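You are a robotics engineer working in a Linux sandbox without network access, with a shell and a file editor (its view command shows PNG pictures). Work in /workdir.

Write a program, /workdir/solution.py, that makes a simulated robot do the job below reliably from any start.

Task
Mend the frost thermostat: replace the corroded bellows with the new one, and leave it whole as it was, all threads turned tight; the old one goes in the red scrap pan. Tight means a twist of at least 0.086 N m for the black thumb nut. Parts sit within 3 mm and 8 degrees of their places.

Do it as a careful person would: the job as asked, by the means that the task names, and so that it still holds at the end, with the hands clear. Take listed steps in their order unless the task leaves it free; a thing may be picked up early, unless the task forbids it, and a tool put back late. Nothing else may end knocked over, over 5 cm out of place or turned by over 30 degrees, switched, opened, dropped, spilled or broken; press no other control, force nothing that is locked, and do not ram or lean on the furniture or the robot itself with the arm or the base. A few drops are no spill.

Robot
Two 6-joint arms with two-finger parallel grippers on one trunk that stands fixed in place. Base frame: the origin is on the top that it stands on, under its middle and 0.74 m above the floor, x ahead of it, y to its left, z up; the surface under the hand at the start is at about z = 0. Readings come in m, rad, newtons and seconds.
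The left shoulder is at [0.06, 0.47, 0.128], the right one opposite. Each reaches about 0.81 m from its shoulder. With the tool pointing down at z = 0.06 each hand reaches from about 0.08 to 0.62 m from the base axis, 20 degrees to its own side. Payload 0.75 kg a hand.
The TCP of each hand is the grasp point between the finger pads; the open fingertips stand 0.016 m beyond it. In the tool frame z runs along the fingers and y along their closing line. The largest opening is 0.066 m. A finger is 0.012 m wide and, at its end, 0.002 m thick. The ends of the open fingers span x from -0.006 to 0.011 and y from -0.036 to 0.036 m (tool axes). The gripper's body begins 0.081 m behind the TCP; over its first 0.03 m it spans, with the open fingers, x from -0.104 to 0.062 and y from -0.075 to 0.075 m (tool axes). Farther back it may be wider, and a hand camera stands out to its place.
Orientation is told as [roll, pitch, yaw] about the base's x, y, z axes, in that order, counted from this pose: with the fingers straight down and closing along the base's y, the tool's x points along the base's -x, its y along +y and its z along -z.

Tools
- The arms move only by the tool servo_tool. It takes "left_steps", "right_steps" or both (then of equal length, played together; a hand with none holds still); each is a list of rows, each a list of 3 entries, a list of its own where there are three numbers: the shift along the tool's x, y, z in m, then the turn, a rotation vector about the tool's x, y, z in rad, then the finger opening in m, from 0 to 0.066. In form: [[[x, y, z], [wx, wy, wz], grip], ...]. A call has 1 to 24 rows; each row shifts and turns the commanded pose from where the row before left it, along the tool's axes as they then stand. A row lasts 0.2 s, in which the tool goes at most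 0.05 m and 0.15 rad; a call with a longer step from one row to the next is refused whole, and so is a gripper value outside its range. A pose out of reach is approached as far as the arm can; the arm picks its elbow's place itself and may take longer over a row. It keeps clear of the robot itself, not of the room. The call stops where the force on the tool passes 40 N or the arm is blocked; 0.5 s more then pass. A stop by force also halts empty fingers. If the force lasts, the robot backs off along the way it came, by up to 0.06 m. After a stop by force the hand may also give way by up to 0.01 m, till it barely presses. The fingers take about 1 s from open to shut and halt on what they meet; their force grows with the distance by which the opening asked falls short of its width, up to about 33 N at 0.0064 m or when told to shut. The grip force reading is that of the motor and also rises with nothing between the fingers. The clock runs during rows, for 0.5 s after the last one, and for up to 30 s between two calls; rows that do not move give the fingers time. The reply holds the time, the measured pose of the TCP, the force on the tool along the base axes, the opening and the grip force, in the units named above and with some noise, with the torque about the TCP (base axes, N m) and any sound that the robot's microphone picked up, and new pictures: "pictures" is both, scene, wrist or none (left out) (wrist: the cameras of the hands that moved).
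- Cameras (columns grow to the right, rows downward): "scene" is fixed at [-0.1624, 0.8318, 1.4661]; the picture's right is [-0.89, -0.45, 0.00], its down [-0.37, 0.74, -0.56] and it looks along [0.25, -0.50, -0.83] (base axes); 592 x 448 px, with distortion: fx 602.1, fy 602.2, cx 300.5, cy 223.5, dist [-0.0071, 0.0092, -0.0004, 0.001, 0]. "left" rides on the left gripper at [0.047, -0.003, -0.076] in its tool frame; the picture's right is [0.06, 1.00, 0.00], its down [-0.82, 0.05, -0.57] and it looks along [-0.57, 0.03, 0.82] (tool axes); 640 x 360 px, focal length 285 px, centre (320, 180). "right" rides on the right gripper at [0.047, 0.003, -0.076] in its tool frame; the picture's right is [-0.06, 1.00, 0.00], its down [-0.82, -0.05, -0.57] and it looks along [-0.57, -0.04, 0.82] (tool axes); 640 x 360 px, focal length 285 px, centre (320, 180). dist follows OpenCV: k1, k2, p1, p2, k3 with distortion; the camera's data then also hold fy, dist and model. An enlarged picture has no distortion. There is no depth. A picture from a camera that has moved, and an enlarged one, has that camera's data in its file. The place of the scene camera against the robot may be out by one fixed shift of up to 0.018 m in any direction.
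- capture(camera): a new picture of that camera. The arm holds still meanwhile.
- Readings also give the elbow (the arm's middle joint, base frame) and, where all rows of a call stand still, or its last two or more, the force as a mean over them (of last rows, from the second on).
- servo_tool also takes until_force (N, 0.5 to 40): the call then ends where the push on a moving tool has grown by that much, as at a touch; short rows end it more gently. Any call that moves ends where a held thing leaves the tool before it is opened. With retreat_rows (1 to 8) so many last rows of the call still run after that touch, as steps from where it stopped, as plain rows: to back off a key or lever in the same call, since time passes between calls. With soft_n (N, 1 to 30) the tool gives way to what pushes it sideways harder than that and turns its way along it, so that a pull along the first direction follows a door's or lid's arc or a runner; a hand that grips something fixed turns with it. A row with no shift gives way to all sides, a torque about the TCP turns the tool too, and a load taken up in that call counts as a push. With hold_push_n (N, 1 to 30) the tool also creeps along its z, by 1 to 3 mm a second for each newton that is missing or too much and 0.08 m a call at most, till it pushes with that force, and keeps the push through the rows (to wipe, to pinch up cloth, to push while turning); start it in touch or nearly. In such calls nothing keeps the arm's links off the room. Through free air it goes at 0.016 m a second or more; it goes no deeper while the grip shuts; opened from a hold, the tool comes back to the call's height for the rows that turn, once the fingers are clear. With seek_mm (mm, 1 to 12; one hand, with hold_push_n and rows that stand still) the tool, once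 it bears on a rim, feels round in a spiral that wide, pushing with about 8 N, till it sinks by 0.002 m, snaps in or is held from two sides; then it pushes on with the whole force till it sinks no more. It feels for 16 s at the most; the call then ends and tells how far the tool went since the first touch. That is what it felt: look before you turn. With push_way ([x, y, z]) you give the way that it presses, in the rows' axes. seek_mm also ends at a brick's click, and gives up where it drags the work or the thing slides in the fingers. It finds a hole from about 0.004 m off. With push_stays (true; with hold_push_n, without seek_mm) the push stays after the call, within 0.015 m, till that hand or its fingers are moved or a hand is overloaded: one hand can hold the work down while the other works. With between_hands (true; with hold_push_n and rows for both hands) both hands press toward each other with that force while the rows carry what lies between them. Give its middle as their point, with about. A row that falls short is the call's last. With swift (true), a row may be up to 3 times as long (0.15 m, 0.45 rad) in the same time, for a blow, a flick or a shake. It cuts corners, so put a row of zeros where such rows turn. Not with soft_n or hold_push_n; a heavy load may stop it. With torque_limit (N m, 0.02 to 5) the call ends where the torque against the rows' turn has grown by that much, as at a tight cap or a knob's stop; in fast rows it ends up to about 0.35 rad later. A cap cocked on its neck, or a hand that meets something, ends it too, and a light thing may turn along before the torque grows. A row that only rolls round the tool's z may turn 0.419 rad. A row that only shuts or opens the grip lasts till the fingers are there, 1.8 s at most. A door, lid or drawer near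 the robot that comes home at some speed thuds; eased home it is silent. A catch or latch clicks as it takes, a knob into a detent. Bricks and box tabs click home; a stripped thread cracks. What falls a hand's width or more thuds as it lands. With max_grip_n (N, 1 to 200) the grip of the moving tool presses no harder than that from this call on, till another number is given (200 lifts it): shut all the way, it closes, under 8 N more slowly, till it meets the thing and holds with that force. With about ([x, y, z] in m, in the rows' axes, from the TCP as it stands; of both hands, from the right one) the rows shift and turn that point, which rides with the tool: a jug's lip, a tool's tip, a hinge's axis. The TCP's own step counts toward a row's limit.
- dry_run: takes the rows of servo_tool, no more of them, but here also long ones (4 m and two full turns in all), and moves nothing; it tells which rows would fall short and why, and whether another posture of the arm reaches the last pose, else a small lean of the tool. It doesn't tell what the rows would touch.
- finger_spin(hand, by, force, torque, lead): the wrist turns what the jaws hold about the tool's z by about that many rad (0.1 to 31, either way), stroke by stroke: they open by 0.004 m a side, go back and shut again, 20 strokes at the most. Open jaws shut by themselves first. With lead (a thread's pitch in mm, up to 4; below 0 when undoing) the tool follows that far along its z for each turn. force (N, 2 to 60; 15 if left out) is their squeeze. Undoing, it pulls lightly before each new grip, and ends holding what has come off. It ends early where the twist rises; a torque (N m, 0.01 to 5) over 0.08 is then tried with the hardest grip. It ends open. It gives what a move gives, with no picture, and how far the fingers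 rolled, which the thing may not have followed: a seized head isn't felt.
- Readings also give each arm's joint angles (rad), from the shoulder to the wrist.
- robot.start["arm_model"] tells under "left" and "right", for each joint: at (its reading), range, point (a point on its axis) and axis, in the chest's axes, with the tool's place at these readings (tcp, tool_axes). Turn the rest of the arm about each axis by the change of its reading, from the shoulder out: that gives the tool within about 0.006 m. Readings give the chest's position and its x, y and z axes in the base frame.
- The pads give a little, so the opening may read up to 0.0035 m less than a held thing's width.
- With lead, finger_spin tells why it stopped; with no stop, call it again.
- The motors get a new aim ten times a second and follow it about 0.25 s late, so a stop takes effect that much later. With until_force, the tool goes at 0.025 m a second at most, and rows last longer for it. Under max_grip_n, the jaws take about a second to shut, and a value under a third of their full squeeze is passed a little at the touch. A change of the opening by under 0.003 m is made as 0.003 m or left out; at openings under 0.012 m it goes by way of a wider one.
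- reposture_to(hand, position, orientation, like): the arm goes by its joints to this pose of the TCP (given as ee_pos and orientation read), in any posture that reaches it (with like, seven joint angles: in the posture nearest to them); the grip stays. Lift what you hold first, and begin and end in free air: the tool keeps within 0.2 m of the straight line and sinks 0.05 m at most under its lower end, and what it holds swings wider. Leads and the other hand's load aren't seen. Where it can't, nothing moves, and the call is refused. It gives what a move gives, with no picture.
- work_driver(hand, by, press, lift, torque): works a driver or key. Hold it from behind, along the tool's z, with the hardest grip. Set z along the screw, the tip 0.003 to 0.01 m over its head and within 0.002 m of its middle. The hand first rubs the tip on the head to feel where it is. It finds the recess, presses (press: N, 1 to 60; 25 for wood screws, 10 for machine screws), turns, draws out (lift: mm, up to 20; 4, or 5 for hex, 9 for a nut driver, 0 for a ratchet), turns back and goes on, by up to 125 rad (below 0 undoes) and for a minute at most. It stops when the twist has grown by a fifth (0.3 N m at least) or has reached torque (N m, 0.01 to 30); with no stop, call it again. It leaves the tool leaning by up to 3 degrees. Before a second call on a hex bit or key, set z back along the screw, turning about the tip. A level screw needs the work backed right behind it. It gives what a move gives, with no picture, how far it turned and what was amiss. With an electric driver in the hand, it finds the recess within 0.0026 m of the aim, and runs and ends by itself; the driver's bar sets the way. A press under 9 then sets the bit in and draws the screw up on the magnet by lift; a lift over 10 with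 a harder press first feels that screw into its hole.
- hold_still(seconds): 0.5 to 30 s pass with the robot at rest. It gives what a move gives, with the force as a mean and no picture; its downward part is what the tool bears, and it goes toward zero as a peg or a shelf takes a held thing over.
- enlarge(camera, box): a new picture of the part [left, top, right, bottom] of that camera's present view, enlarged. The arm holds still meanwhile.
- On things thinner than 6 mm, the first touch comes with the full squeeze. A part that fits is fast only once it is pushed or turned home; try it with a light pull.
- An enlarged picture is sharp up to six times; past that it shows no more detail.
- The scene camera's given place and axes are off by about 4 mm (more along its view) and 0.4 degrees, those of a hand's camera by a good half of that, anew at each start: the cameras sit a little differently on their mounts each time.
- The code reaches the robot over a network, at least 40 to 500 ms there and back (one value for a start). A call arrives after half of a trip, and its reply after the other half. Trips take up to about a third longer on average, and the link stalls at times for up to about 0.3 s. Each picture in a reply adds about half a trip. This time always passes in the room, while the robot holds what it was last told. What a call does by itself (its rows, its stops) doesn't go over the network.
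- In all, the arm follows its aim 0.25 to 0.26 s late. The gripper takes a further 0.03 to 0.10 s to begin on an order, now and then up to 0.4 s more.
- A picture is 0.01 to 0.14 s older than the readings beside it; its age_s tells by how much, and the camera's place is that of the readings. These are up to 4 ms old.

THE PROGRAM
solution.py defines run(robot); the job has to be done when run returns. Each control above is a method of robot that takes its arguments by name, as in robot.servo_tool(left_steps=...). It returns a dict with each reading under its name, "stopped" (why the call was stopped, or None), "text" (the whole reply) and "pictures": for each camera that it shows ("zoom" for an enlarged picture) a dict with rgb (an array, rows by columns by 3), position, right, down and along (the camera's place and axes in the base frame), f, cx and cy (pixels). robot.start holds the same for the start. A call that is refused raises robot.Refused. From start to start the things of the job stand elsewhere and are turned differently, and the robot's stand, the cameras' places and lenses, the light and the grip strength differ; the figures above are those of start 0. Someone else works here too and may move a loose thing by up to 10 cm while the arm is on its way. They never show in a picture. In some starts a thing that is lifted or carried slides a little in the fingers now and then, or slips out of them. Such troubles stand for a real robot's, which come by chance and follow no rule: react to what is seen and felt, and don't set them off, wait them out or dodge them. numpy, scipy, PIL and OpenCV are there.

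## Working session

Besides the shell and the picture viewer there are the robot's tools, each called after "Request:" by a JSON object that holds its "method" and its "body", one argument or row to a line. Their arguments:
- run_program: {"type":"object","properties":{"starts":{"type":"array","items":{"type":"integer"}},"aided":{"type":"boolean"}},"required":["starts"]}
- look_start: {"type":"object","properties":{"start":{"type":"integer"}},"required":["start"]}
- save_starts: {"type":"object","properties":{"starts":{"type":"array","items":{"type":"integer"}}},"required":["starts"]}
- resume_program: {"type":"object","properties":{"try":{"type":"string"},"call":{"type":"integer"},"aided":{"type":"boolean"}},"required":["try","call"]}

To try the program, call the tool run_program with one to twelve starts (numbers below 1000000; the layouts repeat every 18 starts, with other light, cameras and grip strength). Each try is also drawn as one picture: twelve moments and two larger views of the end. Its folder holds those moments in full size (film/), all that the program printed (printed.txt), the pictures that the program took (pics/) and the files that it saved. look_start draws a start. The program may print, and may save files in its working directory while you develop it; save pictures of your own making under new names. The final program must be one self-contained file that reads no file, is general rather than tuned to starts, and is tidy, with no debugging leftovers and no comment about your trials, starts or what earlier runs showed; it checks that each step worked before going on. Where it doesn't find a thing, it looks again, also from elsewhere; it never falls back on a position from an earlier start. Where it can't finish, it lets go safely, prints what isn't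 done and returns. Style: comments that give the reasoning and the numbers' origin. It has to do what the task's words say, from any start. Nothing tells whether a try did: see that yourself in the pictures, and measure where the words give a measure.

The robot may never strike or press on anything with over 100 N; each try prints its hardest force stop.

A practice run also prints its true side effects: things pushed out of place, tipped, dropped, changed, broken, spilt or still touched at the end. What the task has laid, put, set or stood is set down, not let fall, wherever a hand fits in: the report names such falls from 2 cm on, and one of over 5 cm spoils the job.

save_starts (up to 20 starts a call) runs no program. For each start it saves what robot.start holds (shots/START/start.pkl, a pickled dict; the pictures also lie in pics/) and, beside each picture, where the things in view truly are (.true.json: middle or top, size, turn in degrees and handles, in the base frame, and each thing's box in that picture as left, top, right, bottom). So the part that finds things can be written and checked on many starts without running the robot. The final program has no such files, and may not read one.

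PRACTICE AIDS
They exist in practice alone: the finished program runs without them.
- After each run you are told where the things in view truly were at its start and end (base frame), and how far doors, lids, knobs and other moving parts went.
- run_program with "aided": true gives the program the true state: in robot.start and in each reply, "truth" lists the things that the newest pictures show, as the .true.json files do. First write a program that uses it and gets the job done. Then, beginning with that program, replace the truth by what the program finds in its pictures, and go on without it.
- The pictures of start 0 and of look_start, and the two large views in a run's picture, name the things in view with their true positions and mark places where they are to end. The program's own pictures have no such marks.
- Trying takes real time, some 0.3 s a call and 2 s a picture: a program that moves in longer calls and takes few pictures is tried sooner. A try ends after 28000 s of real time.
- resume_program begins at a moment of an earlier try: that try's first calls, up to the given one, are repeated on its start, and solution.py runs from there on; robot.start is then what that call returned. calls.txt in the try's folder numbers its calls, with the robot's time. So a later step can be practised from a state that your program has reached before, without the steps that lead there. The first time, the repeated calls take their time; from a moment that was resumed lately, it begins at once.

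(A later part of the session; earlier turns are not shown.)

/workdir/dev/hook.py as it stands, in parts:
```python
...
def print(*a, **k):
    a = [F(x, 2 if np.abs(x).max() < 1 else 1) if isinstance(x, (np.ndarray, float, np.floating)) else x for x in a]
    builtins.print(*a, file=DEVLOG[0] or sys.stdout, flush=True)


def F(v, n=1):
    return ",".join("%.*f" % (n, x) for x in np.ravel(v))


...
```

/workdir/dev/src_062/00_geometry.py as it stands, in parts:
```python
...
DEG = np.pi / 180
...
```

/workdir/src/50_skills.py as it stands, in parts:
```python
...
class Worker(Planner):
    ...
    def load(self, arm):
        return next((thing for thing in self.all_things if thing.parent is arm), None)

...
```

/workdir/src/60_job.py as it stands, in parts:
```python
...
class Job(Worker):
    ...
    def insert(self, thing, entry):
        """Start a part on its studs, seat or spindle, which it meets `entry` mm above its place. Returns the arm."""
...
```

```bash
cd /workdir && sed -n 290,545p src/60_job.py; cat dev/hook.py dev/r1.py dev/mk.sh dev/brief.sh
```

```text
        """One stroke, clockwise if positive. Tells if it was stopped by the torque.

        The press keeps the thermostat from turning along. Under it the hand strays, so it aims back to where the work began.
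        """
        before, strayed = (arm.roll_angle, yaw_of(self.plate.T)), ((self.plate.T - self.bench) @ nut.home)[:3, 3] * [1, 1, 0]
        back = -strayed * min(0.6, 2.5 * MM / (norm(strayed) + 1e-9)) * (0.3 < self.turns_up[nut] < THREAD - 1)
        arm.push([0, 0, -press], arm.angles_for(pose(None, back) @ arm.T))
        stopped = arm.roll(angle, **options)
        self.turns_up[nut] -= (arm.roll_angle - before[0]) / TURN
        self.fit_on(nut)
        self.loosen(self.plate, spread(1.5, 0, 0, 6 if stopped else 2))
        self.look(arm, nut)
        self.turns_up[nut] -= wrap(yaw_of(self.plate.T) - before[1]) / TURN
        nut.local = nut.local @ flat(0, 0, yaw_of(inv(nut.T) @ arm.T) + np.pi)
        print("   stroke %.2f" % self.turns_up[nut], arm.force, arm.torque, (inv(nut.T) @ arm.T)[:3, 3] / MM, "%.4f" % arm.width, "strayed", strayed[:2] / MM, wrap(yaw_of(self.plate.T) - before[1]) / DEG)  # DEV
        return bool(stopped)

    def comes_away(self, arm, part):
        """Lift a part a little and see whether the thermostat stays behind. If not, lower it again."""
        arm.push([0, 0, 0])
        start, place, standing = arm.T, part.local, self.plate.T
        self.take(arm, part)
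        for height in (12, 26):
            arm.settle(raised(start, height), 1.5, 3, free=False)
            self.check_hold(arm)
            # The picture is fitted from both guesses: that the thermostat hangs from the hand, and that it stands.
            picture, fits = self.picture(arm.camera), []
            for T, doubt in ((arm.T @ inv(start) @ standing, spread(2, 1, 2, 2)), (standing, STANDING + spread(1.5, 0, 0, 1.5))):
                self.put(self.plate, None, T, doubt)
                fits.append(self.fit(picture, self.family(self.plate)).share)
            print("   lift %.2f %.2f" % tuple(fits), (arm.T - start)[2, 3] / MM)  # DEV
            if abs(fits[1] - fits[0]) > 0.2 and max(fits) > 0.7:
                break
        if fits[1] > max(fits[0] - 0.1, 0.55):
            return True
        self.put(part, self.plate, place, FITTED)
        self.loosen(self.plate, spread(2, 0, 0, 3))
        arm.settle(start, 1, 3, free=False)
        return False

    def unscrew(self, nut):
        if nut.parent is self.plate:
            self.turn_off(nut, *self.strokes(nut))
        with suppress(Hidden):       # a nut that has rolled under the bridge must wait till that is off
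            self.lay_aside(nut)

    def turn_off(self, nut, arm, low, high):
        stuck = int(not 0.1 < self.turns_up[nut] < THREAD - 0.3)
        for _ in range(40):
            if stuck and self.turns_up[nut] > THREAD - 0.3:
                # A nut that has been let go on the stud's tip catches again, and has to be turned on before it turns off.
                self.grip_nut(arm, nut, low, high)
                self.turns_up[nut], stuck = THREAD, 0
                self.twist(arm, nut, min(high - arm.roll_angle, np.pi), 6, torque_limit=0.12)
            self.grip_nut(arm, nut, high, low)
            before, stroke = self.turns_up[nut], arm.roll_angle - low
            to_go = (THREAD - before) * TURN
            if stuck:
                stroke = min(stroke, FLAT)
                stopped = self.twist(arm, nut, -stroke, min(10 + 5 * stuck, 25))
            else:
                # So the thread is made to end in the middle of a stroke.
                stroke = to_go - stroke / 2 if 0.7 * stroke < to_go < 1.3 * stroke else min(stroke, max(to_go, 0) + np.pi)
                stopped = self.twist(arm, nut, -stroke, 6, torque_limit=0.15)
            stuck = stuck + 1 if stopped or (self.turns_up[nut] - before) * TURN < 0.5 * stroke - 5 * DEG else 0
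            if self.turns_up[nut] > THREAD - 0.3 * bool(stuck) and self.comes_away(arm, nut):
                return
            if stuck > 4:
                break
        raise Trouble("the %s does not come off" % nut.name)

    def screw_on(self, nut):
        if nut.parent is not self.plate:
            self.insert(nut, 8)
            self.turns_up[nut] = THREAD
            self.fit_on(nut)
        arm, low, high = self.strokes(nut)
        sticks = stops = 0
        for _ in range(50):
            if arm.opening > 0 or arm.roll_angle > high - (FLAT if stops == 0 else FLAT / 3):
                self.grip_nut(arm, nut, low, high)
            if self.turns_up[nut] > 0.45:
                sticks += self.twist(arm, nut, min(high - arm.roll_angle, (self.turns_up[nut] - 0.35) * TURN), 6, torque_limit=0.12)
            else:
                # A stop comes a quarter second late, hence the slow rows. Two stops running at well over 0.086 N m: it is tight.
                stopped = self.twist(arm, nut, min(high - arm.roll_angle, 39 * DEG), 12, step=1.8 * DEG, torque_limit=0.14)
                stops = stops + 1 if stopped else 0
            if stops == 2:
                self.leave(arm)
                self.look(arm, nut)
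                return
            if sticks == 3:                      # it is cocked on the thread: off with it, and anew
                self.turn_off(nut, arm, low, high)
                break
            if self.turns_up[nut] < -0.6:        # it should be down by now, if it has taken the thread at all
                if self.comes_away(arm, nut):
                    break
                self.turns_up[nut] = 0.45
        raise Trouble("the %s does not get tight" % nut.name)

    # ---- the bellows

    def scrap_old(self):
        while not (self.old.parent is None and (np.abs(inv(self.pan.T) @ self.old.T)[:3, 3] < [0.05, 0.05, 0.024]).all()):
            arm, goal = self.fetch(self.old, self.turns(self.old, self.pan.T @ shift(z=TRAY_FLOOR)))
            in_pan = inv(self.pan.T) @ goal
            self.travel(arm, arm.reach(raised(goal @ inv(self.old.local), 45)))
            self.look(arm, self.pan)
            self.set_down(arm, flat(*(self.pan.T @ in_pan)[:2, 3], yaw_of(goal), TRAY_FLOOR * MM), TRAY_FLOOR * MM)

    def clear_plate(self):
        for part in [self.new] * (self.new.parent is not None) + self.nuts:
            self.lay_aside(part)

    # ---- putting it together

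    def align(self, arm, thing, home):
        """Bring a part over its place on the plate, going by pictures that show both."""
        def target():
            return raised(self.plate.T @ home @ inv(thing.local), thing.clear)

        def edges_in_view(T):
            shapes = [(part.solids, inv(T @ arm.camera.local) @ part.T) for part in self.family(self.plate)]
            return sum(len(picture.edges(shapes + [(thing.solids, inv(arm.camera.local) @ thing.local)], i)[0]) for i in range(len(shapes)))

        # The part hides much of the plate, so look first from the side that shows most for the least way.
        self.retire(arm.other)
        picture, frame, views = self.look(arm, thing), flat(0, 0, yaw_of(target())), []
        for aside in [(0, 0), (-15, 0), (-30, 0), (40, 0), (0, 35), (0, -35), (0, 65), (0, -65)]:
            T = pose(None, (frame @ shift(*aside))[:3, 3]) @ target()
            if arm.reach(T) is not None and self.gaps(arm, [arm.reach(T)], arm.width, True).min() > 0:
                views.append((edges_in_view(T) / (1 + norm(aside) / 60), T))
        self.travel(arm, arm.reach(max(views, key=lambda view: view[0], default=(0, target()))[1]))
        self.look(arm, self.plate)
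        if norm(gap(arm.T, target())[:2]) > 8 * MM:
            self.travel(arm, arm.reach(target()))
        arm.settle(target(), 1.0, 3)
        self.look(arm, self.plate)

    def above(self, thing):
        """How many mm a part is above its place."""
        return (inv(self.plate.T) @ thing.T - thing.home)[2, 3] / MM

    def insert(self, thing, entry):
        """Start a part on its studs, seat or spindle, which it meets `entry` mm above its place. Returns the arm."""
        goal = self.plate.T @ thing.home
        arm, goal = self.fetch(thing, [goal] if thing is self.knob else self.turns(thing, goal))     # the knob keeps its setting
        home = inv(self.plate.T) @ goal
        self.align(arm, thing, home)
        for miss in range(9):
            # The holes leave about 1.3 mm of play. After a miss, try a little further out each time, all round.
            aside = flat(0, 0, 2.4 * miss) @ shift(0.2 * miss) @ flat(0, 0, -2.4 * miss)
            arm.come_down(raised(self.plate.T @ home @ aside @ inv(thing.local), entry + 3), 0.6)
            arm.go_on(self.above(thing) - entry + 6)
            self.check_hold(arm)
            self.look(arm, self.plate)
            print("   insert", (inv(self.plate.T @ home) @ thing.T)[:3, 3] / MM, rotvec((inv(self.plate.T @ home) @ thing.T)[:3, :3]) / DEG, "F", arm.force)  # DEV
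            if self.above(thing) < entry - 2:
                return arm
            self.rise(arm, 5)
        self.rise(arm, thing.clear - self.above(thing))
        self.park(arm, self.plate.T[:2, 3])
        raise Trouble("the %s does not go on" % thing.name)

    def seat(self, part, entry):
        """Set a part in its place, let go, and see that it has stayed there."""
        if part.parent is self.plate:
            return
        arm = self.insert(part, entry)
        arm.go_on(self.above(part) + 4)
        print("   seated", self.above(part), arm.force)  # DEV
        self.fit_on(part)
        self.leave(arm)
        if not self.sits(part, self.look(arm, part)):
            self.put(part, None, part.T, STANDING)
            raise self.miss(part)

    def sits(self, part, picture):
        """Does the picture show a loose part in its place?"""
        self.loosen(part, spread(2, 2, 3, 2))
        sits = self.observe(picture, [part], 0.45) and self.is_home(part)
        print("   placed", part.name, sits, "%.2f" % self.share, (inv(part.home) @ part.local)[:3, 3] / MM, rotvec((inv(part.home) @ part.local)[:3, :3]) / DEG)  # DEV
        self.fit_on(part)
        return sits

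    def check_inside(self):
        unsure = [self.new, self.bridge]
        for arm in sorted(self.arms, key=lambda arm: norm((arm.T - self.plate.T)[:3, 3])):
            for picture in self.circle(arm):
                unsure = [part for part in unsure if not self.sits(part, picture)]
                if not unsure:
                    return
        raise Hidden("the %s is not to be seen in its place" % unsure[0].name)

    def press_on(self, thing, entry):
        if thing.parent is self.plate and thing in self.snapped:
            return
        for arm in self.arms:
            arm.heard = ""
        if thing.parent is self.plate:
            arm = self.grasp(thing)
        else:
            arm = self.insert(thing, entry)
            arm.go_on(self.above(thing) + 2)
        angles = arm.q
        # The robot stops at a reading of 40 N, which friction lets it reach at about 32. More takes a brief, brisk push.
        for force in (6, 11, 16, 21, 26, 31, 45):
            if "snap" in arm.heard:
                break
            arm.push([0, 0, -force], angles, 0.02 if force < 40 else 0.1)
            print("   press", force, self.above(thing), arm.force, arm.heard)  # DEV
        self.fit_on(thing)
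        # With no snap heard it is taken and pressed once more, and then tried with a light pull.
        if "snap" not in arm.heard and (self.tries == 0 or self.comes_away(arm, thing)):
            raise Trouble("the %s does not snap home" % thing.name)
        self.snapped.append(thing)
        self.leave(arm)
        self.look(arm, thing)

    def steps(self):
        return [("find the things", self.survey), ("see them from close by", self.inspect),
                ("take off the knob", self.take_off_knob), ("take off the cover", self.take_off_cover),
                ("undo one nut", lambda: self.unscrew(self.nuts[0])), ("undo the other nut", lambda: self.unscrew(self.nuts[1])),
                ("take off the bridge", lambda: self.lay_aside(self.bridge)), ("put the old bellows in the pan", self.scrap_old),
                ("clear the plate", self.clear_plate), ("seat the new bellows", lambda: self.seat(self.new, 7)),
                ("put the bridge back", lambda: self.seat(self.bridge, 15)), ("screw on one nut", lambda: self.screw_on(self.nuts[0])),
                ("screw on the other nut", lambda: self.screw_on(self.nuts[1])), ("check the inside", self.check_inside),
                ("put the cover back", lambda: self.press_on(self.cover, 11)), ("put the knob back", lambda: self.press_on(self.knob, 8.7)),
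                ("leave the thermostat where it stood", self.put_back)]


def run(robot):
    job = Job(robot)
    steps, setbacks = job.steps(), 0
    try:
        while steps:
            try:
                job.attempt(steps[0][1])
                steps.pop(0)
            except Trouble:
                # A nut may have rolled under the bridge, or the bellows has jumped from its seat: take it apart and begin anew.
                if setbacks == 2 or job.new.parent is not job.plate or job.cover.parent is job.plate:
                    raise
                job.attempt(job.stand_down)
                steps, setbacks = job.steps()[4:], setbacks + 1
        print("The thermostat is mended.")
    except Trouble as trouble:
        print("Stopped because %s. Not done: %s." % (trouble, "; ".join(what for what, _ in steps)))
    try:
        job.attempt(job.stand_down)
    except Trouble as trouble:
        print("The hands are not clear, because %s." % trouble)


# ================================================================ DEV HOOKS
import pickle, time, sys, traceback
np.set_printoptions(precision=2, suppress=True, linewidth=200)
import builtins
DEVLOG = [None]


def print(*a, **k):
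    a = [F(x, 2 if np.abs(x).max() < 1 else 1) if isinstance(x, (np.ndarray, float, np.floating)) else x for x in a]
    builtins.print(*a, file=DEVLOG[0] or sys.stdout, flush=True)


def F(v, n=1):
    return ",".join("%.*f" % (n, x) for x in np.ravel(v))


TRUE_NAMES = {"thermostat": "thermostat wall plate", "cover": "vented cover", "knob": "temperature knob", "bridge": "switch bridge"}


class Spy:
    def __init__(self, robot):
        self.robot, self.start, self.Refused, self.n, self.truth, self.t = robot, robot.start, robot.Refused, 0, [], 0

    def __getattr__(self, name):
        def call(**kw):
            r = getattr(self.robot, name)(**kw)
            self.n += 1; self.reply = r
            self.t = r.get("t", self.t)
            if r.get("truth"): self.truth = r["truth"]
            if r.get("pictures"): self.last = r
            if r.get("stopped") or "heard" in r["text"] or name in ("reposture_to", "finger_spin") or "seek_mm" in kw:
                print("   [%d]" % self.n, name, r.get("stopped"), "|", " | ".join(l for l in r["text"].split("\n") if not l.startswith(("left", "right", "chest", "t:")))[:400])
            return r
        return call


def state_of(job):
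    for arm in job.arms: arm.hold_of = next((i + 100 * k for i, t in enumerate(job.all_things) for k, g in enumerate(list(t.grips) + [g.narrow for g in t.grips]) if g is arm.hold), -1) if arm.hold else None
    ix = lambda n: None if n is None else job.nodes.index(n)
    return dict(P=job.P.copy(), nodes=[{k: getattr(n, k) for k in ("aim", "ease", "ease_doubt", "offset", "opening", "told_opening", "seen_at", "q", "width", "hold_of")} if n in job.arms
                                       else (ix(n.parent), n.local) for n in job.nodes], turns=[job.turns_up[n] for n in job.nuts],
                more=dict(origin=job.origin, bench=job.bench, dial=dict(job.dial.__dict__), snapped=[ix(n) for n in job.snapped], lost=[ix(n) for n in job.lost]))


def restore(job, d):
    job.P = d["P"].copy(); job.turns_up = dict(zip(job.nuts, d.get("turns", (0, 0))))
    for n, s in zip(job.nodes, d["nodes"]):
        if n in job.arms:
            n.__dict__.update(s); i = s.get("hold_of"); n.told_opening = s.get("told_opening", n.opening)
            n.hold = None if i is None else SPINDLE_GRIP if i < 0 else (lambda gs: gs + [g.narrow for g in gs])(job.all_things[i % 100].grips)[i // 100]
        else: n.parent, n.local = None if s[0] is None else job.nodes[s[0]], s[1]
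    m = d.get("more")
    if m:
        job.origin, job.bench = m["origin"], m["bench"]; job.dial.__dict__.update(m["dial"])
        job.snapped, job.lost = [job.nodes[i] for i in m["snapped"]], [job.nodes[i] for i in m["lost"]]
    else: job.origin = job.bench = job.plate.local


def mark(job, name):
    print("MARK", name, "call", job.robot.n, "t", job.robot.t)
    pickle.dump(dict(state_of(job), call=job.robot.n), open("state_%s.pkl" % name, "wb"))


def true_of(job, thing):
    name = TRUE_NAMES.get(thing.name, thing.name)
    c = [t for t in job.robot.truth if "centre" in t and (t["name"].endswith(name) or name == "thumb nut" and "nut" in t["name"])]
    return min(c, key=lambda t: norm(np.array(t["centre"][:2]) - thing.T[:2, 3])) if c else None


def tl(job):
    print("   truth", [(t["name"].split()[-1], [round(c * 1000) for c in t["centre"]], t["yaw"], t.get("tilt")) for t in job.robot.truth if t["name"] not in ("leaflet", "scrap pan", "red scrap pan", "spares tray")])


_picture, _observe, _COUNT = World.picture, World.observe, [0]


def picture_(self, camera, zoom_on=None):
    p = _picture(self, camera, zoom_on)
    _COUNT[0] += 1
    p.number = _COUNT[0]
    p.canvas = cv2.resize(p.rgb, None, fx=1.5, fy=1.5, interpolation=cv2.INTER_CUBIC)[..., ::-1].copy()
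    cv2.drawContours(p.canvas, cv2.findContours(cv2.resize(p.hidden, None, fx=1.5, fy=1.5), cv2.RETR_LIST, cv2.CHAIN_APPROX_SIMPLE)[0], -1, (255, 128, 0), 1)
    p.path = "v_%03d_%s.jpg" % (p.number, camera.name)
    cv2.imwrite(p.path, p.canvas)
    data = dict(list(self.robot.last["pictures"].values())[0]); data["rgb"] = cv2.imencode(".png", data["rgb"])[1]
    with open("log.pkl", "ab") as f:
        pickle.dump(dict(number=p.number, call=self.robot.n, camera=camera.name, data=data, state=state_of(self), truth=self.robot.truth, zoom=zoom_on is not None), f)
    return p


def observe_(self, picture, group, need=0.6, unseen=0.3):
    before = inv(picture.camera.T) @ group[0].T
    picture.last = None
    result = _observe(self, picture, group, need, unseen); shares = [self.share]
    if need < 1 and picture.last is not None:
        thing, ok = group[0], shares[-1] >= need
        t = true_of(self, thing)
        d = inv(before) @ inv(picture.camera.T) @ thing.T
        e = "" if t is None else "e %s %.0f" % (F((thing.T[:3, 3] - np.r_[t["centre"][:2], t["foot_top_z"][0]]) * 1000, 0), wrap(yaw_of(thing.T) - t["yaw"] * DEG) / DEG)
        arm = picture.camera.parent
        if ok or need < 0.61:
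            print("  p%d c%d %s %s%s %.2f n=%d d=%s %.1f %s" % (picture.number, self.robot.n, picture.camera.name[0], thing.name.split()[-1][:6], "" if ok else " FAIL", shares[-1], len(picture.last[1]),
                  F(d[:3, 3] * 1000), norm(rotvec(d[:3, :3])) / DEG, e))
            at = np.vstack([f[1] for f in picture.last[0]])
            for a, w in zip(at, picture.last[2]):
                cv2.circle(picture.canvas, tuple(int(v) for v in ((a + .5) * 1.5 - .5) * 16), 12, (0, 0, 255) if not ok else (255, 0, 255) if w > .45 else (0, 200, 255), -1, cv2.LINE_AA, 4)
            cv2.imwrite(picture.path, picture.canvas)
    return result


World.picture, World.observe = picture_, observe_


def begin(robot, resume=None):
    spy = Spy(robot)
    if resume is None:
        return Job(spy)
    run_dir, name = resume
    d = pickle.load(open("/workdir/runs/%s/state_%s.pkl" % (run_dir, name), "rb"))
    spy.start = pickle.load(open("/workdir/runs/%s/start.pkl" % run_dir, "rb"))
    job = Job(spy)
    restore(job, d)
    spy.n = d["call"]
    r = spy.hold_still(seconds=0.5)
    for arm in job.arms: arm.read(r)
    return job


def run(robot):
    DEVLOG[0] = open("dev.txt", "w")
    job = begin(robot, RESUME)
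    pickle.dump(job.robot.start, open("start.pkl", "wb"))
    t0 = time.time()
    steps = job.steps()
    try:
        for i, (what, step) in enumerate(steps):
            if FIRST <= i < LAST:
                mark(job, str(i)); print("STEP", i, what, "real %.0f" % (time.time() - t0))
                job.attempt(step)
        mark(job, str(min(LAST, len(steps))))
        if LAST >= len(steps): job.attempt(job.stand_down)
        extra(job)
    except Exception:
        print(traceback.format_exc()); builtins.print("EXC", traceback.format_exc().strip().split("\n")[-1])
    print("END calls", job.robot.n, "pictures", _COUNT[0], "real %.0f" % (time.time() - t0))


RESUME, FIRST, LAST = None, 0, 99


def extra(job):
    pass
def extra(job):
    job.robot.capture(camera="scene"); tl(job)
# usage: sh dev/mk.sh [extra file]   (dev build with hooks)
cd /workdir; cat src/*.py dev/hook.py $1 > solution.py; python3 -m py_compile solution.py
# usage: sh dev/brief.sh run [more grep -v]
W=${W:-150} sh /workdir/dev/show.sh $1 "^  p[0-9]*.* 0\.[789][0-9] \|^  p[0-9]*.* 1\.00 \|hover\|come_down\|shut\|stroke [1-5]\|dial\|lower\|^$\|${2:-zzzz}"
```

```bash
cd /workdir && grep -n "STEP\|TROUBLE\|END\|as far as" runs/063_start215/dev.txt | cut -c1-220 | head -80
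```

```text
2:STEP 0 find the things real 0
30:STEP 1 see them from close by real 61
44:STEP 2 take off the knob real 109
59:STEP 3 take off the cover real 253
74:   TROUBLE there is no clear way for the right arm
75:   TROUBLE there is no clear way for the left arm
87:STEP 4 undo one nut real 523
137:STEP 5 undo the other nut real 845
303:   TROUBLE the thumb nut does not come off
326:STEP 6 take off the bridge real 2246
336:STEP 7 put the old bellows in the pan real 2289
347:STEP 8 clear the plate real 2343
349:STEP 9 seat the new bellows real 2343
370:STEP 10 put the bridge back real 2402
392:STEP 11 screw on one nut real 2463
452:STEP 12 screw on the other nut real 2849
466:   TROUBLE the thumb nut is not where it was
484:   TROUBLE the thumb nut is not where it was
502:   TROUBLE the thumb nut is not where it was
520:   TROUBLE the thumb nut is not where it was
538:   TROUBLE the thumb nut is not where it was
556:   TROUBLE the thumb nut is not where it was
574:   TROUBLE the thumb nut is not where it was
592:   TROUBLE the thumb nut is not where it was
623:END calls 1058 pictures 239 real 3106
```

```bash
cd /workdir && for r in 206 207 208 209 210 212 218; do echo "== $r"; grep  "TROUBLE\|END" runs/063_start$r/dev.txt | cut -c1-160; done; cat dev/st.py dev/drift.py dev/show.sh
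```

```text
== 206
   TROUBLE the bridge is not where it was
END calls 762 pictures 161 real 2686
== 207
   TROUBLE the bridge is not where it was
END calls 716 pictures 172 real 2222
== 208
   TROUBLE the scrap pan is not where it was
END calls 715 pictures 161 real 2245
== 209
   TROUBLE the scrap pan is not where it was
   TROUBLE the thumb nut is not where it was
   TROUBLE the thumb nut is not where it was
END calls 726 pictures 171 real 2093
== 210
   TROUBLE the scrap pan is not where it was
END calls 681 pictures 163 real 2251
== 212
END calls 655 pictures 153 real 2205
== 218
   TROUBLE the spares tray is not where it was
   TROUBLE the thumb nut is not where it was
END calls 763 pictures 169 real 2769
# offline: job = state(run, mark or picture number)
import pickle,sys,glob
sys.path.insert(0,'/workdir/dev')
exec(''.join(open(f).read() for f in sorted(glob.glob('/workdir/src/*.py'))))
exec(open('/workdir/dev/hook.py').read().split('_picture, _observe')[0])
from drift import load
class R: Refused=Exception
def state(run,mark=None,pic=None):
    d=glob.glob('/workdir/runs/%s*'%run)[0]
    r=R();r.start=pickle.load(open(d+'/start.pkl','rb'));job=Job(r)
    if pic is None: restore(job,pickle.load(open(d+'/state_%s.pkl'%mark,'rb')));return job
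    e=[e for e in load(run) if e['number']==pic][0];restore(job,e['state'])
    data=dict(e['data']);data['rgb']=cv2.imdecode(data['rgb'],1)
    class Cam:
        def capture(s,camera): return dict(pictures={camera:data})
        def enlarge(s,camera,box): return dict(pictures={'zoom':data})
    r.capture=Cam().capture;r.enlarge=Cam().enlarge;r.truth=e['truth']
    cam=job.scene if e['camera']=='scene' else [a.camera for a in job.arms if a.name==e['camera']][0]
    return job,job.picture(cam)
# plate truth per picture: python3 dev/drift.py run [from to]
import sys,pickle,glob
import numpy as np
def load(run):
    out=[]
    with open(glob.glob('/workdir/runs/%s*/log.pkl'%run)[0],'rb') as f:
        while True:
            try: out.append(pickle.load(f))
            except EOFError: return out
if __name__=='__main__':
    L=load(sys.argv[1]);a,b=(map(int,sys.argv[2:4]) if len(sys.argv)>2 else (0,999));last=None;s=''
    for e in L:
        p=[t for t in e['truth'] if 'wall plate' in t['name']]
        if p and a<=e['number']<=b:
            v=np.r_[np.array(p[0]['centre'][:2])*1000,p[0]['yaw']]
            if last is not None and np.abs(v-last).max()>1.5: s+='p%d:%+.0f,%+.0f,%+.0f° '%(e['number'],*(v-last))
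            if last is None or np.abs(v-last).max()>1.5: last=v
    print(s)
# usage: sh dev/show.sh run [grep -v pattern]
cut -c1-${W:-150} /workdir/runs/$1*/dev.txt | grep -v "^  File\|^    [a-z~^(]\|^  *[~^]*$\|^MARK" | grep -v "${2:-zzzz}"
```

```bash
cd /workdir && sed -n '44,87p;137,200p' runs/063_start215/dev.txt | cut -c1-170
```

```text
STEP 2 take off the knob real 109
  p19 c41 r thermo 0.98 n=297 d=-0.7,0.7,-0.9 0.2 e -5,0,0 0
   hover 1.0,0.0,4.8 0.71,-0.33,-0.35 0.1,-1.8,-0.0,0.4,0.2,-0.3
   shut cover 0.0550
  p20 c50 l thermo 0.97 n=254 d=0.3,0.0,-0.0 0.2 e -5,-1,0 0
   hover -0.2,-1.6,-1.2 0.01,-0.43,-0.30 0.3,-1.7,-0.3,0.0,0.4,0.0
   shut knob 0.0310
   [57] servo_tool None | heard: pop
   pull 6 -1.8,2.2,-7.5 0.7,3.3,19.3 3.0 0.03 0.06
  p21 c62 l knob 0.92 n=213 d=0.7,-0.2,0.1 1.0 e -6,-0,0 0
   dial 0 0.87 -0.09 1538
     lower -> -1.2,1.8,0.1 0.32,0.39,-0.49 F -2.0,-1.5,17.3
  p22 c66 l knob 0.92 n=209 d=-0.4,-0.4,0.0 0.1 e -6,-1,0 -0
   dial 0 0.88 -0.17 2134
MARK 3 call 69 t 173.8
STEP 3 take off the cover real 253
  p23 c72 l thermo 0.98 n=128 d=-1.3,-0.5,-0.2 0.3 e -6,0,0 0
   hover -6.6,-1.4,12.0 -1.1,-0.6,-1.0 -0.76,-0.27,-0.17,0.61,0.09,-0.52
  p24 c74 l thermo 0.98 n=128 d=-0.3,0.2,0.0 0.0 e -6,-0,0 0
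   hover -6.8,-1.2,7.5 -0.87,-0.61,-0.30 0.0,-1.6,1.5,0.5,-0.7,-0.1
  p25 c76 l thermo 0.96 n=136 d=-0.2,-0.0,0.0 0.0 e -6,-0,0 0
   hover -0.7,-2.2,15.9 -1.6,-0.9,-0.3 0.2,-2.4,0.9,0.4,-0.4,-0.0
  p26 c78 l thermo 0.98 n=134 d=0.3,-0.0,0.1 0.0 e -6,-0,0 0
   hover 0.3,-1.0,3.3 -0.58,-0.06,-0.33 0.1,-2.3,0.6,0.5,-0.3,-0.3
   shut cover 0.0550
  p27 c87 r thermo 0.91 n=35 d=-1.1,0.2,0.1 0.1 e -6,1,0 0
   hover 0.30,-0.97,0.32 -0.26,-0.33,0.16 0.1,-2.0,0.0,0.2,0.5,-0.4
   shut bridge 0.0045
   [93] servo_tool None | heard: pop
   pull 6 7.3,-15.1,-6.3 1.4,-0.9,17.8 5.4 0.06 0.00
   TROUBLE there is no clear way for the right arm
   TROUBLE there is no clear way for the left arm
  p28 c101 r thermo FAIL 0.50 n=62 d=0.0,-0.0,0.0 0.0 e -6,1,0 0
  p28 c101 r thermo 0.63 n=48 d=0.2,-4.1,0.6 0.5 e -6,4,0 1
  p29 c103 r bellow 0.96 n=63 d=-0.9,-0.9,0.4 0.1 e -3,-1,1 -104
  p30 c105 r tray 0.95 n=238 d=1.9,1.5,0.0 0.3 e -6,1,0 -0
  p31 c108 r pan 0.92 n=346 d=-0.6,-1.7,0.0 0.5 e -2,-1,-0 1
  p32 c111 l cover 0.88 n=95 d=0.1,-0.0,-0.4 0.3 e -6,0,0 -0
  p32 c111 l thermo 0.94 n=270 d=0.1,5.0,-0.8 0.6 e -5,-0,0 0
     lower -> 1.8,0.8,0.7 0.06,-0.51,0.14 F 1.5,-1.6,9.6
  p33 c115 l thermo 0.86 n=282 d=-0.4,-0.4,-0.5 0.2 e -5,-0,0 0
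  p33 c115 l cover 0.89 n=126 d=-0.5,-0.6,0.8 0.1 e -5,1,1 0
MARK 4 call 115 t 322.3
STEP 4 undo one nut real 523
STEP 5 undo the other nut real 845
  p58 c226 l thermo 0.92 n=355 d=1.3,-0.4,-0.3 0.5 e -5,-0,0 0
   hover -10.8,3.1,3.4 0.01,-0.28,-0.79 0.1,-2.0,0.1,0.4,0.4,-0.3
  p59 c228 l thermo 0.93 n=321 d=0.0,0.1,0.0 0.1 e -5,-0,0 0
   hover -0.7,-2.4,3.9 -0.72,-0.21,-0.17 0.1,-2.1,-0.1,0.3,0.2,-0.3
  p60 c230 l thermo 0.91 n=318 d=0.0,-0.1,0.0 0.1 e -5,-0,0 0
   hover 0.1,-0.2,1.4 -0.23,-0.12,0.07 0.1,-2.1,-0.1,0.2,0.2,-0.2
   shut thumb nut 0.0138
  p61 c237 l thermo 0.78 n=172 d=0.7,-1.2,-0.2 0.3 e -6,-1,0 -0
   stroke 0.12 -0.3,-6.2,19.4 0.17,0.07,-0.04 -0.6,-0.4,20.7 0.0138 strayed -4.8,-6.7 -0.26
  p62 c241 l thermo 0.92 n=287 d=0.6,-0.9,-0.2 0.6 e -6,-1,0 0
   shut thumb nut 0.0138
  p63 c249 l thermo 0.85 n=172 d=0.9,0.1,0.0 0.5 e -5,-1,0 -0
   stroke 0.24 0.1,0.2,9.0 -0.32,0.04,-0.09 0.0,-0.4,19.3 0.0138 strayed -5.5,-4.9 -0.48
  p64 c253 l thermo 0.89 n=284 d=-0.5,-0.1,0.1 0.9 e -5,-1,0 -0
   shut thumb nut 0.0138
  p65 c258 l thermo 0.89 n=178 d=0.4,0.6,0.1 0.1 e -5,-1,-0 -0
   stroke 0.36 1.9,-8.9,11.2 -0.10,-0.05,-0.02 0.5,-0.0,19.9 0.0138 strayed -6.0,-4.9 0.10
  p66 c262 l thermo 0.93 n=268 d=0.3,0.2,0.1 0.2 e -5,-1,-0 1
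   shut thumb nut 0.0138
  p67 c270 l thermo 0.90 n=180 d=0.9,0.5,0.1 0.1 e -6,-1,-0 -0
   stroke 0.49 -0.5,-11.7,12.7 -0.11,0.10,-0.03 0.5,0.0,20.1 0.0138 strayed -6.7,-5.1 0.08
  p68 c274 l thermo 0.94 n=274 d=-0.2,-0.3,-0.1 0.2 e -5,-0,-0 0
   shut thumb nut 0.0138
  p69 c282 l thermo 0.94 n=177 d=-0.0,0.5,0.1 0.2 e -5,-1,-0 0
   stroke 0.61 -0.6,-18.7,13.6 0.28,-0.04,-0.05 -0.4,0.1,20.1 0.0138 strayed -7.3,-5.0 -0.21
  p70 c286 l thermo 0.92 n=271 d=0.1,-0.3,-0.1 0.2 e -5,-0,-0 0
   shut thumb nut 0.0138
  p71 c294 l thermo 0.89 n=176 d=0.4,-0.1,0.1 0.2 e -6,-0,-0 -0
   stroke 0.74 -0.7,-7.9,13.7 0.00,0.03,-0.01 0.1,-0.1,20.4 0.0138 strayed -7.3,-4.7 -0.15
  p72 c298 l thermo 0.92 n=282 d=-0.5,0.1,0.1 0.0 e -5,-0,-0 -0
   shut thumb nut 0.0138
  p73 c306 l thermo 0.88 n=178 d=0.4,0.3,0.1 0.3 e -6,-0,-0 0
   stroke 0.86 -0.3,-14.2,16.4 0.29,0.00,-0.07 1.2,-0.1,20.0 0.0138 strayed -7.2,-4.3 0.25
  p74 c310 l thermo 0.93 n=271 d=-0.1,-0.1,-0.1 0.1 e -6,-0,-0 0
   shut thumb nut 0.0138
  p75 c315 l thermo 0.89 n=173 d=0.4,0.2,0.0 0.2 e -6,-0,-0 -0
   stroke 0.99 -0.5,-3.8,11.6 -0.25,-0.05,-0.05 0.3,-0.0,19.8 0.0138 strayed -7.5,-4.4 -0.22
  p76 c319 l thermo 0.92 n=278 d=-0.5,-0.5,-0.1 0.1 e -5,0,-0 -0
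   shut thumb nut 0.0138
  p77 c324 l thermo 0.87 n=172 d=-0.2,-0.5,0.1 0.5 e -5,-0,-0 0
   stroke 1.11 -1.0,-8.0,13.1 -0.03,0.01,0.00 0.0,-0.0,20.4 0.0138 strayed -7.3,-3.9 -0.55
  p78 c328 l thermo 0.92 n=279 d=-0.1,-0.2,0.0 0.0 e -5,-0,-0 0
   shut thumb nut 0.0138
  p79 c335 l thermo 0.93 n=168 d=0.1,0.0,0.1 0.2 e -5,-0,-0 0
   stroke 1.24 -1.2,-7.8,12.7 -0.23,-0.04,-0.05 0.2,-0.0,20.1 0.0138 strayed -6.6,-2.9 -0.19
  p80 c339 l thermo 0.95 n=283 d=-0.0,-0.3,-0.1 0.1 e -5,0,-0 -0
   shut thumb nut 0.0138
  p81 c343 l thermo 0.87 n=170 d=0.2,0.0,0.0 0.2 e -6,0,-0 -0
   stroke 1.36 -2.1,3.6,10.2 -0.40,-0.08,-0.04 0.2,-0.0,20.5 0.0138 strayed -6.6,-2.3 -0.22
  p82 c347 l thermo 0.90 n=299 d=-0.4,-0.5,-0.1 0.3 e -6,-1,-0 0
   shut thumb nut 0.0138
  p83 c353 l thermo 0.89 n=174 d=0.3,0.5,0.1 0.1 e -6,0,-0 -0
   stroke 1.49 -2.1,-4.5,10.4 -0.31,-0.06,-0.05 0.1,-0.1,19.6 0.0138 strayed -6.2,-1.5 0.08
  p84 c357 l thermo 0.94 n=300 d=-0.5,-0.5,-0.1 0.1 e -5,0,-0 0
   shut thumb nut 0.0138
  p85 c364 l thermo 0.84 n=172 d=0.0,-0.0,0.0 0.4 e -5,-0,-0 -0
   stroke 1.62 -1.7,-4.0,12.5 -0.13,-0.05,-0.04 0.2,0.0,19.9 0.0138 strayed -6.0,-1.5 -0.40
  p86 c368 l thermo 0.94 n=314 d=-0.3,-0.3,-0.1 0.1 e -5,-0,-0 -0
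   shut thumb nut 0.0138
  p87 c374 l thermo 0.94 n=173 d=0.1,0.9,0.0 0.2 e -5,-0,-0 0
   stroke 1.74 -0.5,0.0,13.2 -0.12,-0.08,-0.10 1.4,0.0,20.0 0.0138 strayed -5.6,-0.9 0.24
  p88 c378 l thermo 0.94 n=281 d=0.4,0.9,0.2 0.2 e -5,0,-0 1
   shut thumb nut 0.0138
```

```bash
cd /workdir && sed -n '285,326p;440,486p' runs/063_start215/dev.txt | cut -c1-170
```

```text
  p131 c618 l thermo 0.91 n=170 d=0.2,0.3,0.0 0.3 e -5,-2,-0 0
   stroke 4.47 -0.7,-12.1,16.1 0.31,0.01,-0.06 -0.1,0.2,20.2 0.0138 strayed -10.6,-5.4 0.26
  p132 c622 l thermo 0.94 n=306 d=0.0,-0.4,-0.1 0.2 e -4,-1,-0 0
   shut thumb nut 0.0138
  p133 c630 l thermo 0.86 n=164 d=0.0,-0.9,0.1 0.4 e -5,-1,-0 -0
   stroke 4.60 -0.3,-3.5,11.0 -0.03,0.16,-0.03 -1.0,0.0,19.9 0.0138 strayed -10.7,-5.3 -0.39
  p134 c634 l thermo 0.93 n=301 d=0.5,0.1,-0.0 0.1 e -5,-0,-0 -0
   shut thumb nut 0.0138
  p135 c642 l thermo 0.86 n=166 d=0.5,0.4,0.0 0.1 e -5,-1,-0 -0
   stroke 4.72 -1.7,2.3,9.2 -0.42,0.10,-0.02 0.0,0.1,20.6 0.0138 strayed -10.8,-4.0 0.12
  p136 c646 l thermo 0.93 n=306 d=-0.2,0.7,0.3 0.1 e -5,-1,-0 -0
   shut thumb nut 0.0138
  p137 c653 l thermo 0.82 n=168 d=0.5,-0.2,0.0 0.1 e -5,-1,-0 -0
   stroke 4.85 -1.1,-4.4,11.6 -0.26,0.02,-0.05 0.2,0.0,19.8 0.0138 strayed -11.4,-4.8 0.07
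  p138 c657 l thermo 0.94 n=305 d=-0.2,-0.6,-0.3 0.2 e -4,-0,-0 -0
   shut thumb nut 0.0138
  p139 c665 l thermo 0.93 n=158 d=-0.0,-1.4,0.0 1.1 e -5,-1,-0 -0
   stroke 4.97 -1.2,-10.3,13.9 0.17,0.06,-0.07 -1.0,-0.1,19.9 0.0138 strayed -11.5,-3.9 -1.1
   TROUBLE the thumb nut does not come off
  p140 c670 l thermo 0.94 n=454 d=-0.5,-1.5,-0.4 0.1 e -5,0,-0 1
   hover 0.5,2.1,-2.4 0.41,0.12,0.10 0.0,-1.6,-0.1,0.4,0.4,0.0
   shut thermostat 0.0554
  p141 c678 l thermo 0.93 n=470 d=-0.2,-1.9,-0.5 0.1 e -5,-0,-0 1
  p142 c681 r thermo 0.95 n=385 d=1.3,0.6,-0.5 0.7 e -5,-0,-0 1
   hover -2.0,-1.5,2.1 0.13,0.71,-0.05 0.2,-2.5,0.9,0.4,0.0,-0.2
  p143 c684 r thermo 0.95 n=256 d=0.3,0.4,0.2 0.1 e -6,-0,-0 1
   hover -1.3,2.6,1.3 0.35,0.04,0.28 0.4,-2.2,0.3,0.3,-0.3,-0.3
   shut thumb nut 0.0138
  p144 c693 r thermo 0.92 n=223 d=-0.6,-0.2,-0.0 0.4 e -5,-0,-0 1
   stroke 5.64 -0.6,1.1,12.2 0.10,0.00,-0.02 0.0,0.0,20.0 0.0138 strayed -2.4,1.1 0.42
  p145 c697 r thermo 0.98 n=179 d=0.5,0.2,-0.3 0.1 e -5,-0,-0 0
   shut thumb nut 0.0138
  p146 c705 r thermo 0.89 n=220 d=0.5,0.3,-0.1 0.9 e -5,0,-0 0
   stroke 6.26 -1.6,-3.4,9.8 0.31,0.01,-0.07 1.0,-0.2,20.3 0.0138 strayed -2.1,0.6 0.92
   lift 0.55 0.88 10.1
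  p148 c712 r nut 0.88 n=25 d=0.1,-0.0,-0.1 0.1 e -5,-2,0 -112
  p148 c712 r thermo 0.72 n=62 d=-0.3,1.2,-0.2 0.1 e -6,-0,-0 0
     lower -> -0.01,-0.07,0.20 0.12,0.14,-0.11 F -1.2,3.1,19.0
  p149 c716 r thermo 0.76 n=70 d=0.2,0.1,-0.2 0.1 e -6,-0,-0 0
  p149 c716 r nut 0.96 n=38 d=-0.4,0.0,-0.0 0.0 e -4,-1,-0 -112
MARK 6 call 716 t 1353.7
STEP 6 take off the bridge real 2246
  p189 c891 r thermo 0.97 n=330 d=0.0,0.3,0.2 0.1 e -6,-2,0 0
   stroke 0.16 1.8,8.3,20.4 -0.37,0.03,0.06 -0.4,-0.0,20.2 0.0138 strayed -0.18,-0.87 -0.06
  p190 c894 r thermo 0.98 n=182 d=-0.4,0.2,-0.0 0.0 e -6,-2,0 0
   stroke 0.05 0.2,0.6,18.7 -0.11,-0.05,0.20 -0.3,0.0,19.9 0.0138 strayed -0.2,-1.3 0.00
   [896] servo_tool stopped in row 3 (right hand): the torque grew by the amount asked; the commanded pose is now the measured one | stopped in row 3 (right hand): the to
  p191 c897 r thermo 0.94 n=194 d=0.1,0.0,0.0 0.3 e -6,-2,0 1
   stroke 0.05 1.1,4.0,2.0 -0.21,-0.04,-0.09 -0.3,0.0,19.7 0.0138 strayed 0.0,-1.7 -0.27
   [899] servo_tool stopped in row 3 (right hand): the torque grew by the amount asked; the commanded pose is now the measured one | stopped in row 3 (right hand): the to
  p192 c900 r thermo 0.95 n=196 d=1.2,4.7,-0.2 0.1 e -6,-1,0 -0
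   stroke 0.04 1.5,2.0,2.4 -0.26,0.25,-0.12 -0.3,-0.0,19.6 0.0138 strayed -0.2,-1.9 -0.04
  p193 c903 r thermo 0.62 n=262 d=1.8,2.6,-0.9 0.6 e -4,2,0 -1
MARK 12 call 903 t 1728.4
STEP 12 screw on the other nut real 2849
  p194 c905 r thermo 0.79 n=91 d=-0.4,2.3,-1.2 0.5 e -4,1,0 -0
  p194 c905 r nut 0.95 n=34 d=-0.0,1.5,0.2 0.1 e -4,0,0 -112
   hover 0.7,4.7,-12.1 -2.2,-0.0,-1.1 0.1,-2.7,1.3,0.5,-0.4,-0.1
  p195 c907 r thermo 0.79 n=92 d=0.0,0.2,0.1 0.1 e -5,1,0 0
  p195 c907 r nut 0.95 n=34 d=0.1,0.0,0.0 0.0 e -4,0,0 -112
   hover 0.5,6.0,-11.3 -1.5,0.0,-0.8 0.1,-2.7,1.3,0.5,-0.4,-0.1
  p196 c909 r thermo 0.79 n=92 d=-0.1,-0.0,0.1 0.0 e -5,1,0 0
  p196 c909 r nut 0.95 n=34 d=0.0,0.1,0.1 0.0 e -4,1,0 -112
   hover 0.5,5.6,-11.4 -1.5,0.0,-0.7 0.1,-2.7,1.3,0.5,-0.4,-0.1
  p197 c911 r thermo 0.79 n=92 d=0.1,-0.0,0.1 0.0 e -5,1,0 0
  p197 c911 r nut 0.95 n=34 d=-0.1,0.0,-0.0 0.0 e -4,1,0 -112
   hover 0.5,5.2,-11.7 -1.6,0.0,-0.7 0.1,-2.7,1.3,0.5,-0.4,-0.1
   shut thumb nut 0.0000
   TROUBLE the thumb nut is not where it was
     rank thumb nut 1.01 0.81 b0.16 t0 79,-79,0 | 0.72 0.60 b0.11 t90 84,-78,8 | 0.72 0.60 b0.11 t90 83,-77,8 63
     rank thumb nut 1.01 0.81 b0.16 t0 79,-79,0 | 0.79 0.66 b0.11 t90 84,-78,8 | 0.70 0.58 b0.11 t90 76,-84,8 8
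     rank thumb nut 1.17 0.80 b0.16 t0 79,-80,0 | 0.49 0.33 b0.11 t90 84,-78,8 | 0.45 0.32 b0.11 t90 74,-82,8 7
  p199 c923 r nut 0.79 n=114 d=-0.4,-0.6,0.1 0.0 e -4,-0,0 -92
  p200 c925 r thermo 0.83 n=73 d=0.6,-0.6,0.9 0.1 e -5,1,0 0
  p200 c925 r nut 0.95 n=34 d=0.2,0.6,0.3 0.0 e -4,0,0 -92
   hover 0.7,6.0,-10.3 -1.3,-0.1,-0.5 0.1,-2.7,1.3,0.5,-0.4,-0.1
  p201 c927 r thermo 0.76 n=73 d=0.1,0.0,0.0 0.1 e -5,1,0 0
  p201 c927 r nut 0.95 n=34 d=0.1,0.1,0.0 0.0 e -4,0,0 -92
   hover 0.8,5.9,-10.3 -1.3,-0.1,-0.5 0.1,-2.7,1.3,0.5,-0.4,-0.1
  p202 c929 r thermo 0.83 n=73 d=0.0,-0.0,0.1 0.0 e -5,1,0 0
  p202 c929 r nut 0.95 n=34 d=0.0,0.1,0.0 0.0 e -4,0,0 -92
   hover 0.8,5.6,-10.3 -1.4,-0.1,-0.5 0.1,-2.7,1.3,0.5,-0.4,-0.1
  p203 c931 r thermo 0.83 n=73 d=0.1,0.1,-0.0 0.0 e -5,1,0 0
  p203 c931 r nut 0.95 n=34 d=-0.2,-0.0,-0.0 0.0 e -4,0,0 -92
   hover 0.8,5.5,-10.3 -1.4,-0.1,-0.5 0.1,-2.7,1.3,0.5,-0.4,-0.1
   shut thumb nut 0.0000
   TROUBLE the thumb nut is not where it was
     rank thumb nut 1.02 0.82 b0.16 t0 79,-80,-0 | 0.85 0.70 b0.13 t90 77,-85,8 | 0.84 0.68 b0.13 t90 79,-86,8 66
     rank thumb nut 1.02 0.82 b0.16 t0 79,-80,-0 | 0.83 0.68 b0.13 t90 79,-86,8 | 0.82 0.67 b0.13 t90 79,-76,8 8
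```

```bash
cd /workdir && ls runs/063_start215 | grep -v "^v_\|state_" ; sed -n '896,912p' runs/063_start215/calls.txt | cut -c1-300; python3 - <<'E'
import sys; sys.path.insert(0,'/workdir/dev')
from st import *
L=load('063_start215')
for e in L:
    if 185<=e['number']<=200 or 20<=e['number']<=28:
        for k in (0,1):
            s=e['state']['nodes'][k]
            if e['camera']==('left','right')[k]: print(e['number'],e['call'],e['camera'],'q',F(s['q']/DEG),'aim-q',F((s['aim']-s['q'])/DEG),'ease',F(s['ease']/DEG))
E
```

```text
calls.txt
dev.txt
film
film.png
log.pkl
pics
printed.txt
solution.py
start.pkl
896 1719.4 s servo_tool
897 1719.6 s capture
898 1721.8 s servo_tool
899 1723.2 s servo_tool
900 1723.5 s capture
901 1725.4 s servo_tool
902 1728.4 s servo_tool
903 1728.6 s capture
904 1733.8 s servo_tool
905 1734.1 s capture
906 1735.6 s servo_tool
907 1735.8 s capture
908 1737.4 s servo_tool
909 1737.6 s capture
910 1739.1 s servo_tool
911 1739.3 s capture
912 1741.3 s servo_tool
20 50 left q 92.3,26.0,78.7,-24.5,70.5,87.2 aim-q 0.4,-0.7,0.2,-0.2,-0.0,0.3 ease 0.3,-1.7,-0.3,0.0,0.4,0.0
21 62 left q 83.5,11.5,116.1,-31.9,45.7,92.0 aim-q 0.1,-2.5,0.3,-0.0,-0.4,-0.0 ease 0.4,-1.5,-0.1,0.1,0.0,-0.3
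22 66 left q 84.0,11.0,115.1,-32.2,47.7,90.7 aim-q 0.3,-2.6,-0.4,-0.2,0.0,0.2 ease 0.3,-1.5,0.1,-0.2,-0.3,0.3
23 72 left q 68.9,46.5,47.3,25.5,100.7,60.0 aim-q 0.3,-0.8,-0.4,0.7,-0.2,-0.0 ease -0.8,-0.3,-0.2,0.6,0.1,-0.5
24 74 left q 69.0,46.7,45.9,25.5,101.8,59.7 aim-q 0.2,-2.7,0.5,0.3,-0.4,-0.3 ease 0.0,-1.6,1.5,0.5,-0.7,-0.1
25 76 left q 69.5,46.7,47.7,25.5,100.7,59.8 aim-q 0.5,-3.9,1.0,0.2,-0.6,0.3 ease 0.2,-2.4,0.9,0.4,-0.4,-0.0
26 78 left q 69.8,45.4,47.4,25.2,100.9,60.3 aim-q 0.3,-3.4,-0.1,0.3,0.1,-0.1 ease 0.1,-2.3,0.6,0.5,-0.3,-0.3
27 87 right q 91.5,36.5,64.8,-21.9,98.4,-45.9 aim-q 0.4,-1.0,0.5,0.0,0.1,-0.1 ease 0.1,-2.0,0.0,0.2,0.5,-0.4
28 101 right q 89.0,-4.1,114.0,-12.6,51.9,35.1 aim-q 0.1,-0.5,-0.7,-0.0,-0.3,-0.2 ease 0.3,-1.6,-0.1,-0.2,0.1,0.1
185 872 right q 75.0,30.0,78.2,-1.2,72.1,-154.5 aim-q 0.1,-2.7,1.5,0.5,-0.3,-0.3 ease 0.2,-2.5,1.5,0.3,-0.1,-0.1
186 877 right q 75.0,30.3,78.1,-1.3,72.2,160.3 aim-q 0.2,-0.9,2.0,0.6,-0.2,0.4 ease 0.1,-2.5,1.5,0.4,-0.2,-0.0
187 881 right q 74.9,29.4,80.1,-1.2,70.0,-155.1 aim-q -0.1,-3.6,1.5,0.6,-0.3,-0.3 ease 0.1,-2.6,1.2,0.4,-0.0,-0.1
188 888 right q 74.9,29.4,79.6,-1.2,70.0,-116.5 aim-q 0.1,-0.2,2.2,0.8,-0.2,0.3 ease 0.1,-2.7,1.3,0.5,-0.4,-0.1
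189 891 right q 74.8,29.3,79.7,-1.1,70.0,-78.2 aim-q 0.1,-0.2,2.2,0.7,-0.2,0.7 ease 0.1,-2.7,1.3,0.5,-0.4,-0.1
190 894 right q 74.9,29.3,79.8,-1.1,70.0,-40.0 aim-q 0.1,-0.2,2.2,0.8,-0.2,0.7 ease 0.1,-2.7,1.3,0.5,-0.4,-0.1
191 897 right q 74.8,29.3,79.8,-1.0,70.0,-36.8 aim-q 0.0,0.0,0.0,0.0,0.0,0.0 ease 0.1,-2.7,1.3,0.5,-0.4,-0.1
192 900 right q 74.8,28.5,81.3,-0.7,69.4,-34.4 aim-q 0.0,0.0,0.0,0.0,0.0,0.0 ease 0.1,-2.7,1.3,0.5,-0.4,-0.1
193 903 right q 74.9,23.8,80.6,0.2,74.1,-35.6 aim-q 0.0,-1.4,-0.5,0.0,-0.0,0.7 ease 0.1,-2.7,1.3,0.5,-0.4,-0.1
194 905 right q 87.4,11.6,107.8,-0.8,57.9,107.1 aim-q 0.3,-0.7,-0.1,0.2,0.2,1.0 ease 0.1,-2.7,1.3,0.5,-0.4,-0.1
195 907 right q 87.4,11.9,107.6,-0.9,58.6,107.6 aim-q 0.1,1.2,-0.8,0.3,0.3,0.9 ease 0.1,-2.7,1.3,0.5,-0.4,-0.1
196 909 right q 87.4,11.9,107.5,-0.9,58.6,107.6 aim-q 0.1,1.1,-0.8,0.3,0.3,0.9 ease 0.1,-2.7,1.3,0.5,-0.4,-0.1
197 911 right q 87.4,11.9,107.4,-0.9,58.6,107.6 aim-q 0.1,1.1,-0.7,0.3,0.3,0.9 ease 0.1,-2.7,1.3,0.5,-0.4,-0.1
198 922 right q 87.4,8.6,109.9,-0.1,58.2,106.5 aim-q 0.0,-0.9,-0.7,0.2,0.4,0.6 ease 0.1,-2.7,1.3,0.5,-0.4,-0.1
199 923 right q 87.4,8.6,109.9,-0.1,58.2,106.5 aim-q 0.0,-0.9,-0.7,0.2,0.4,0.6 ease 0.1,-2.7,1.3,0.5,-0.4,-0.1
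200 925 right q 87.5,12.0,107.5,-0.9,58.7,-2.6 aim-q 0.2,1.0,-0.7,0.2,0.2,0.4 ease 0.1,-2.7,1.3,0.5,-0.4,-0.1
```

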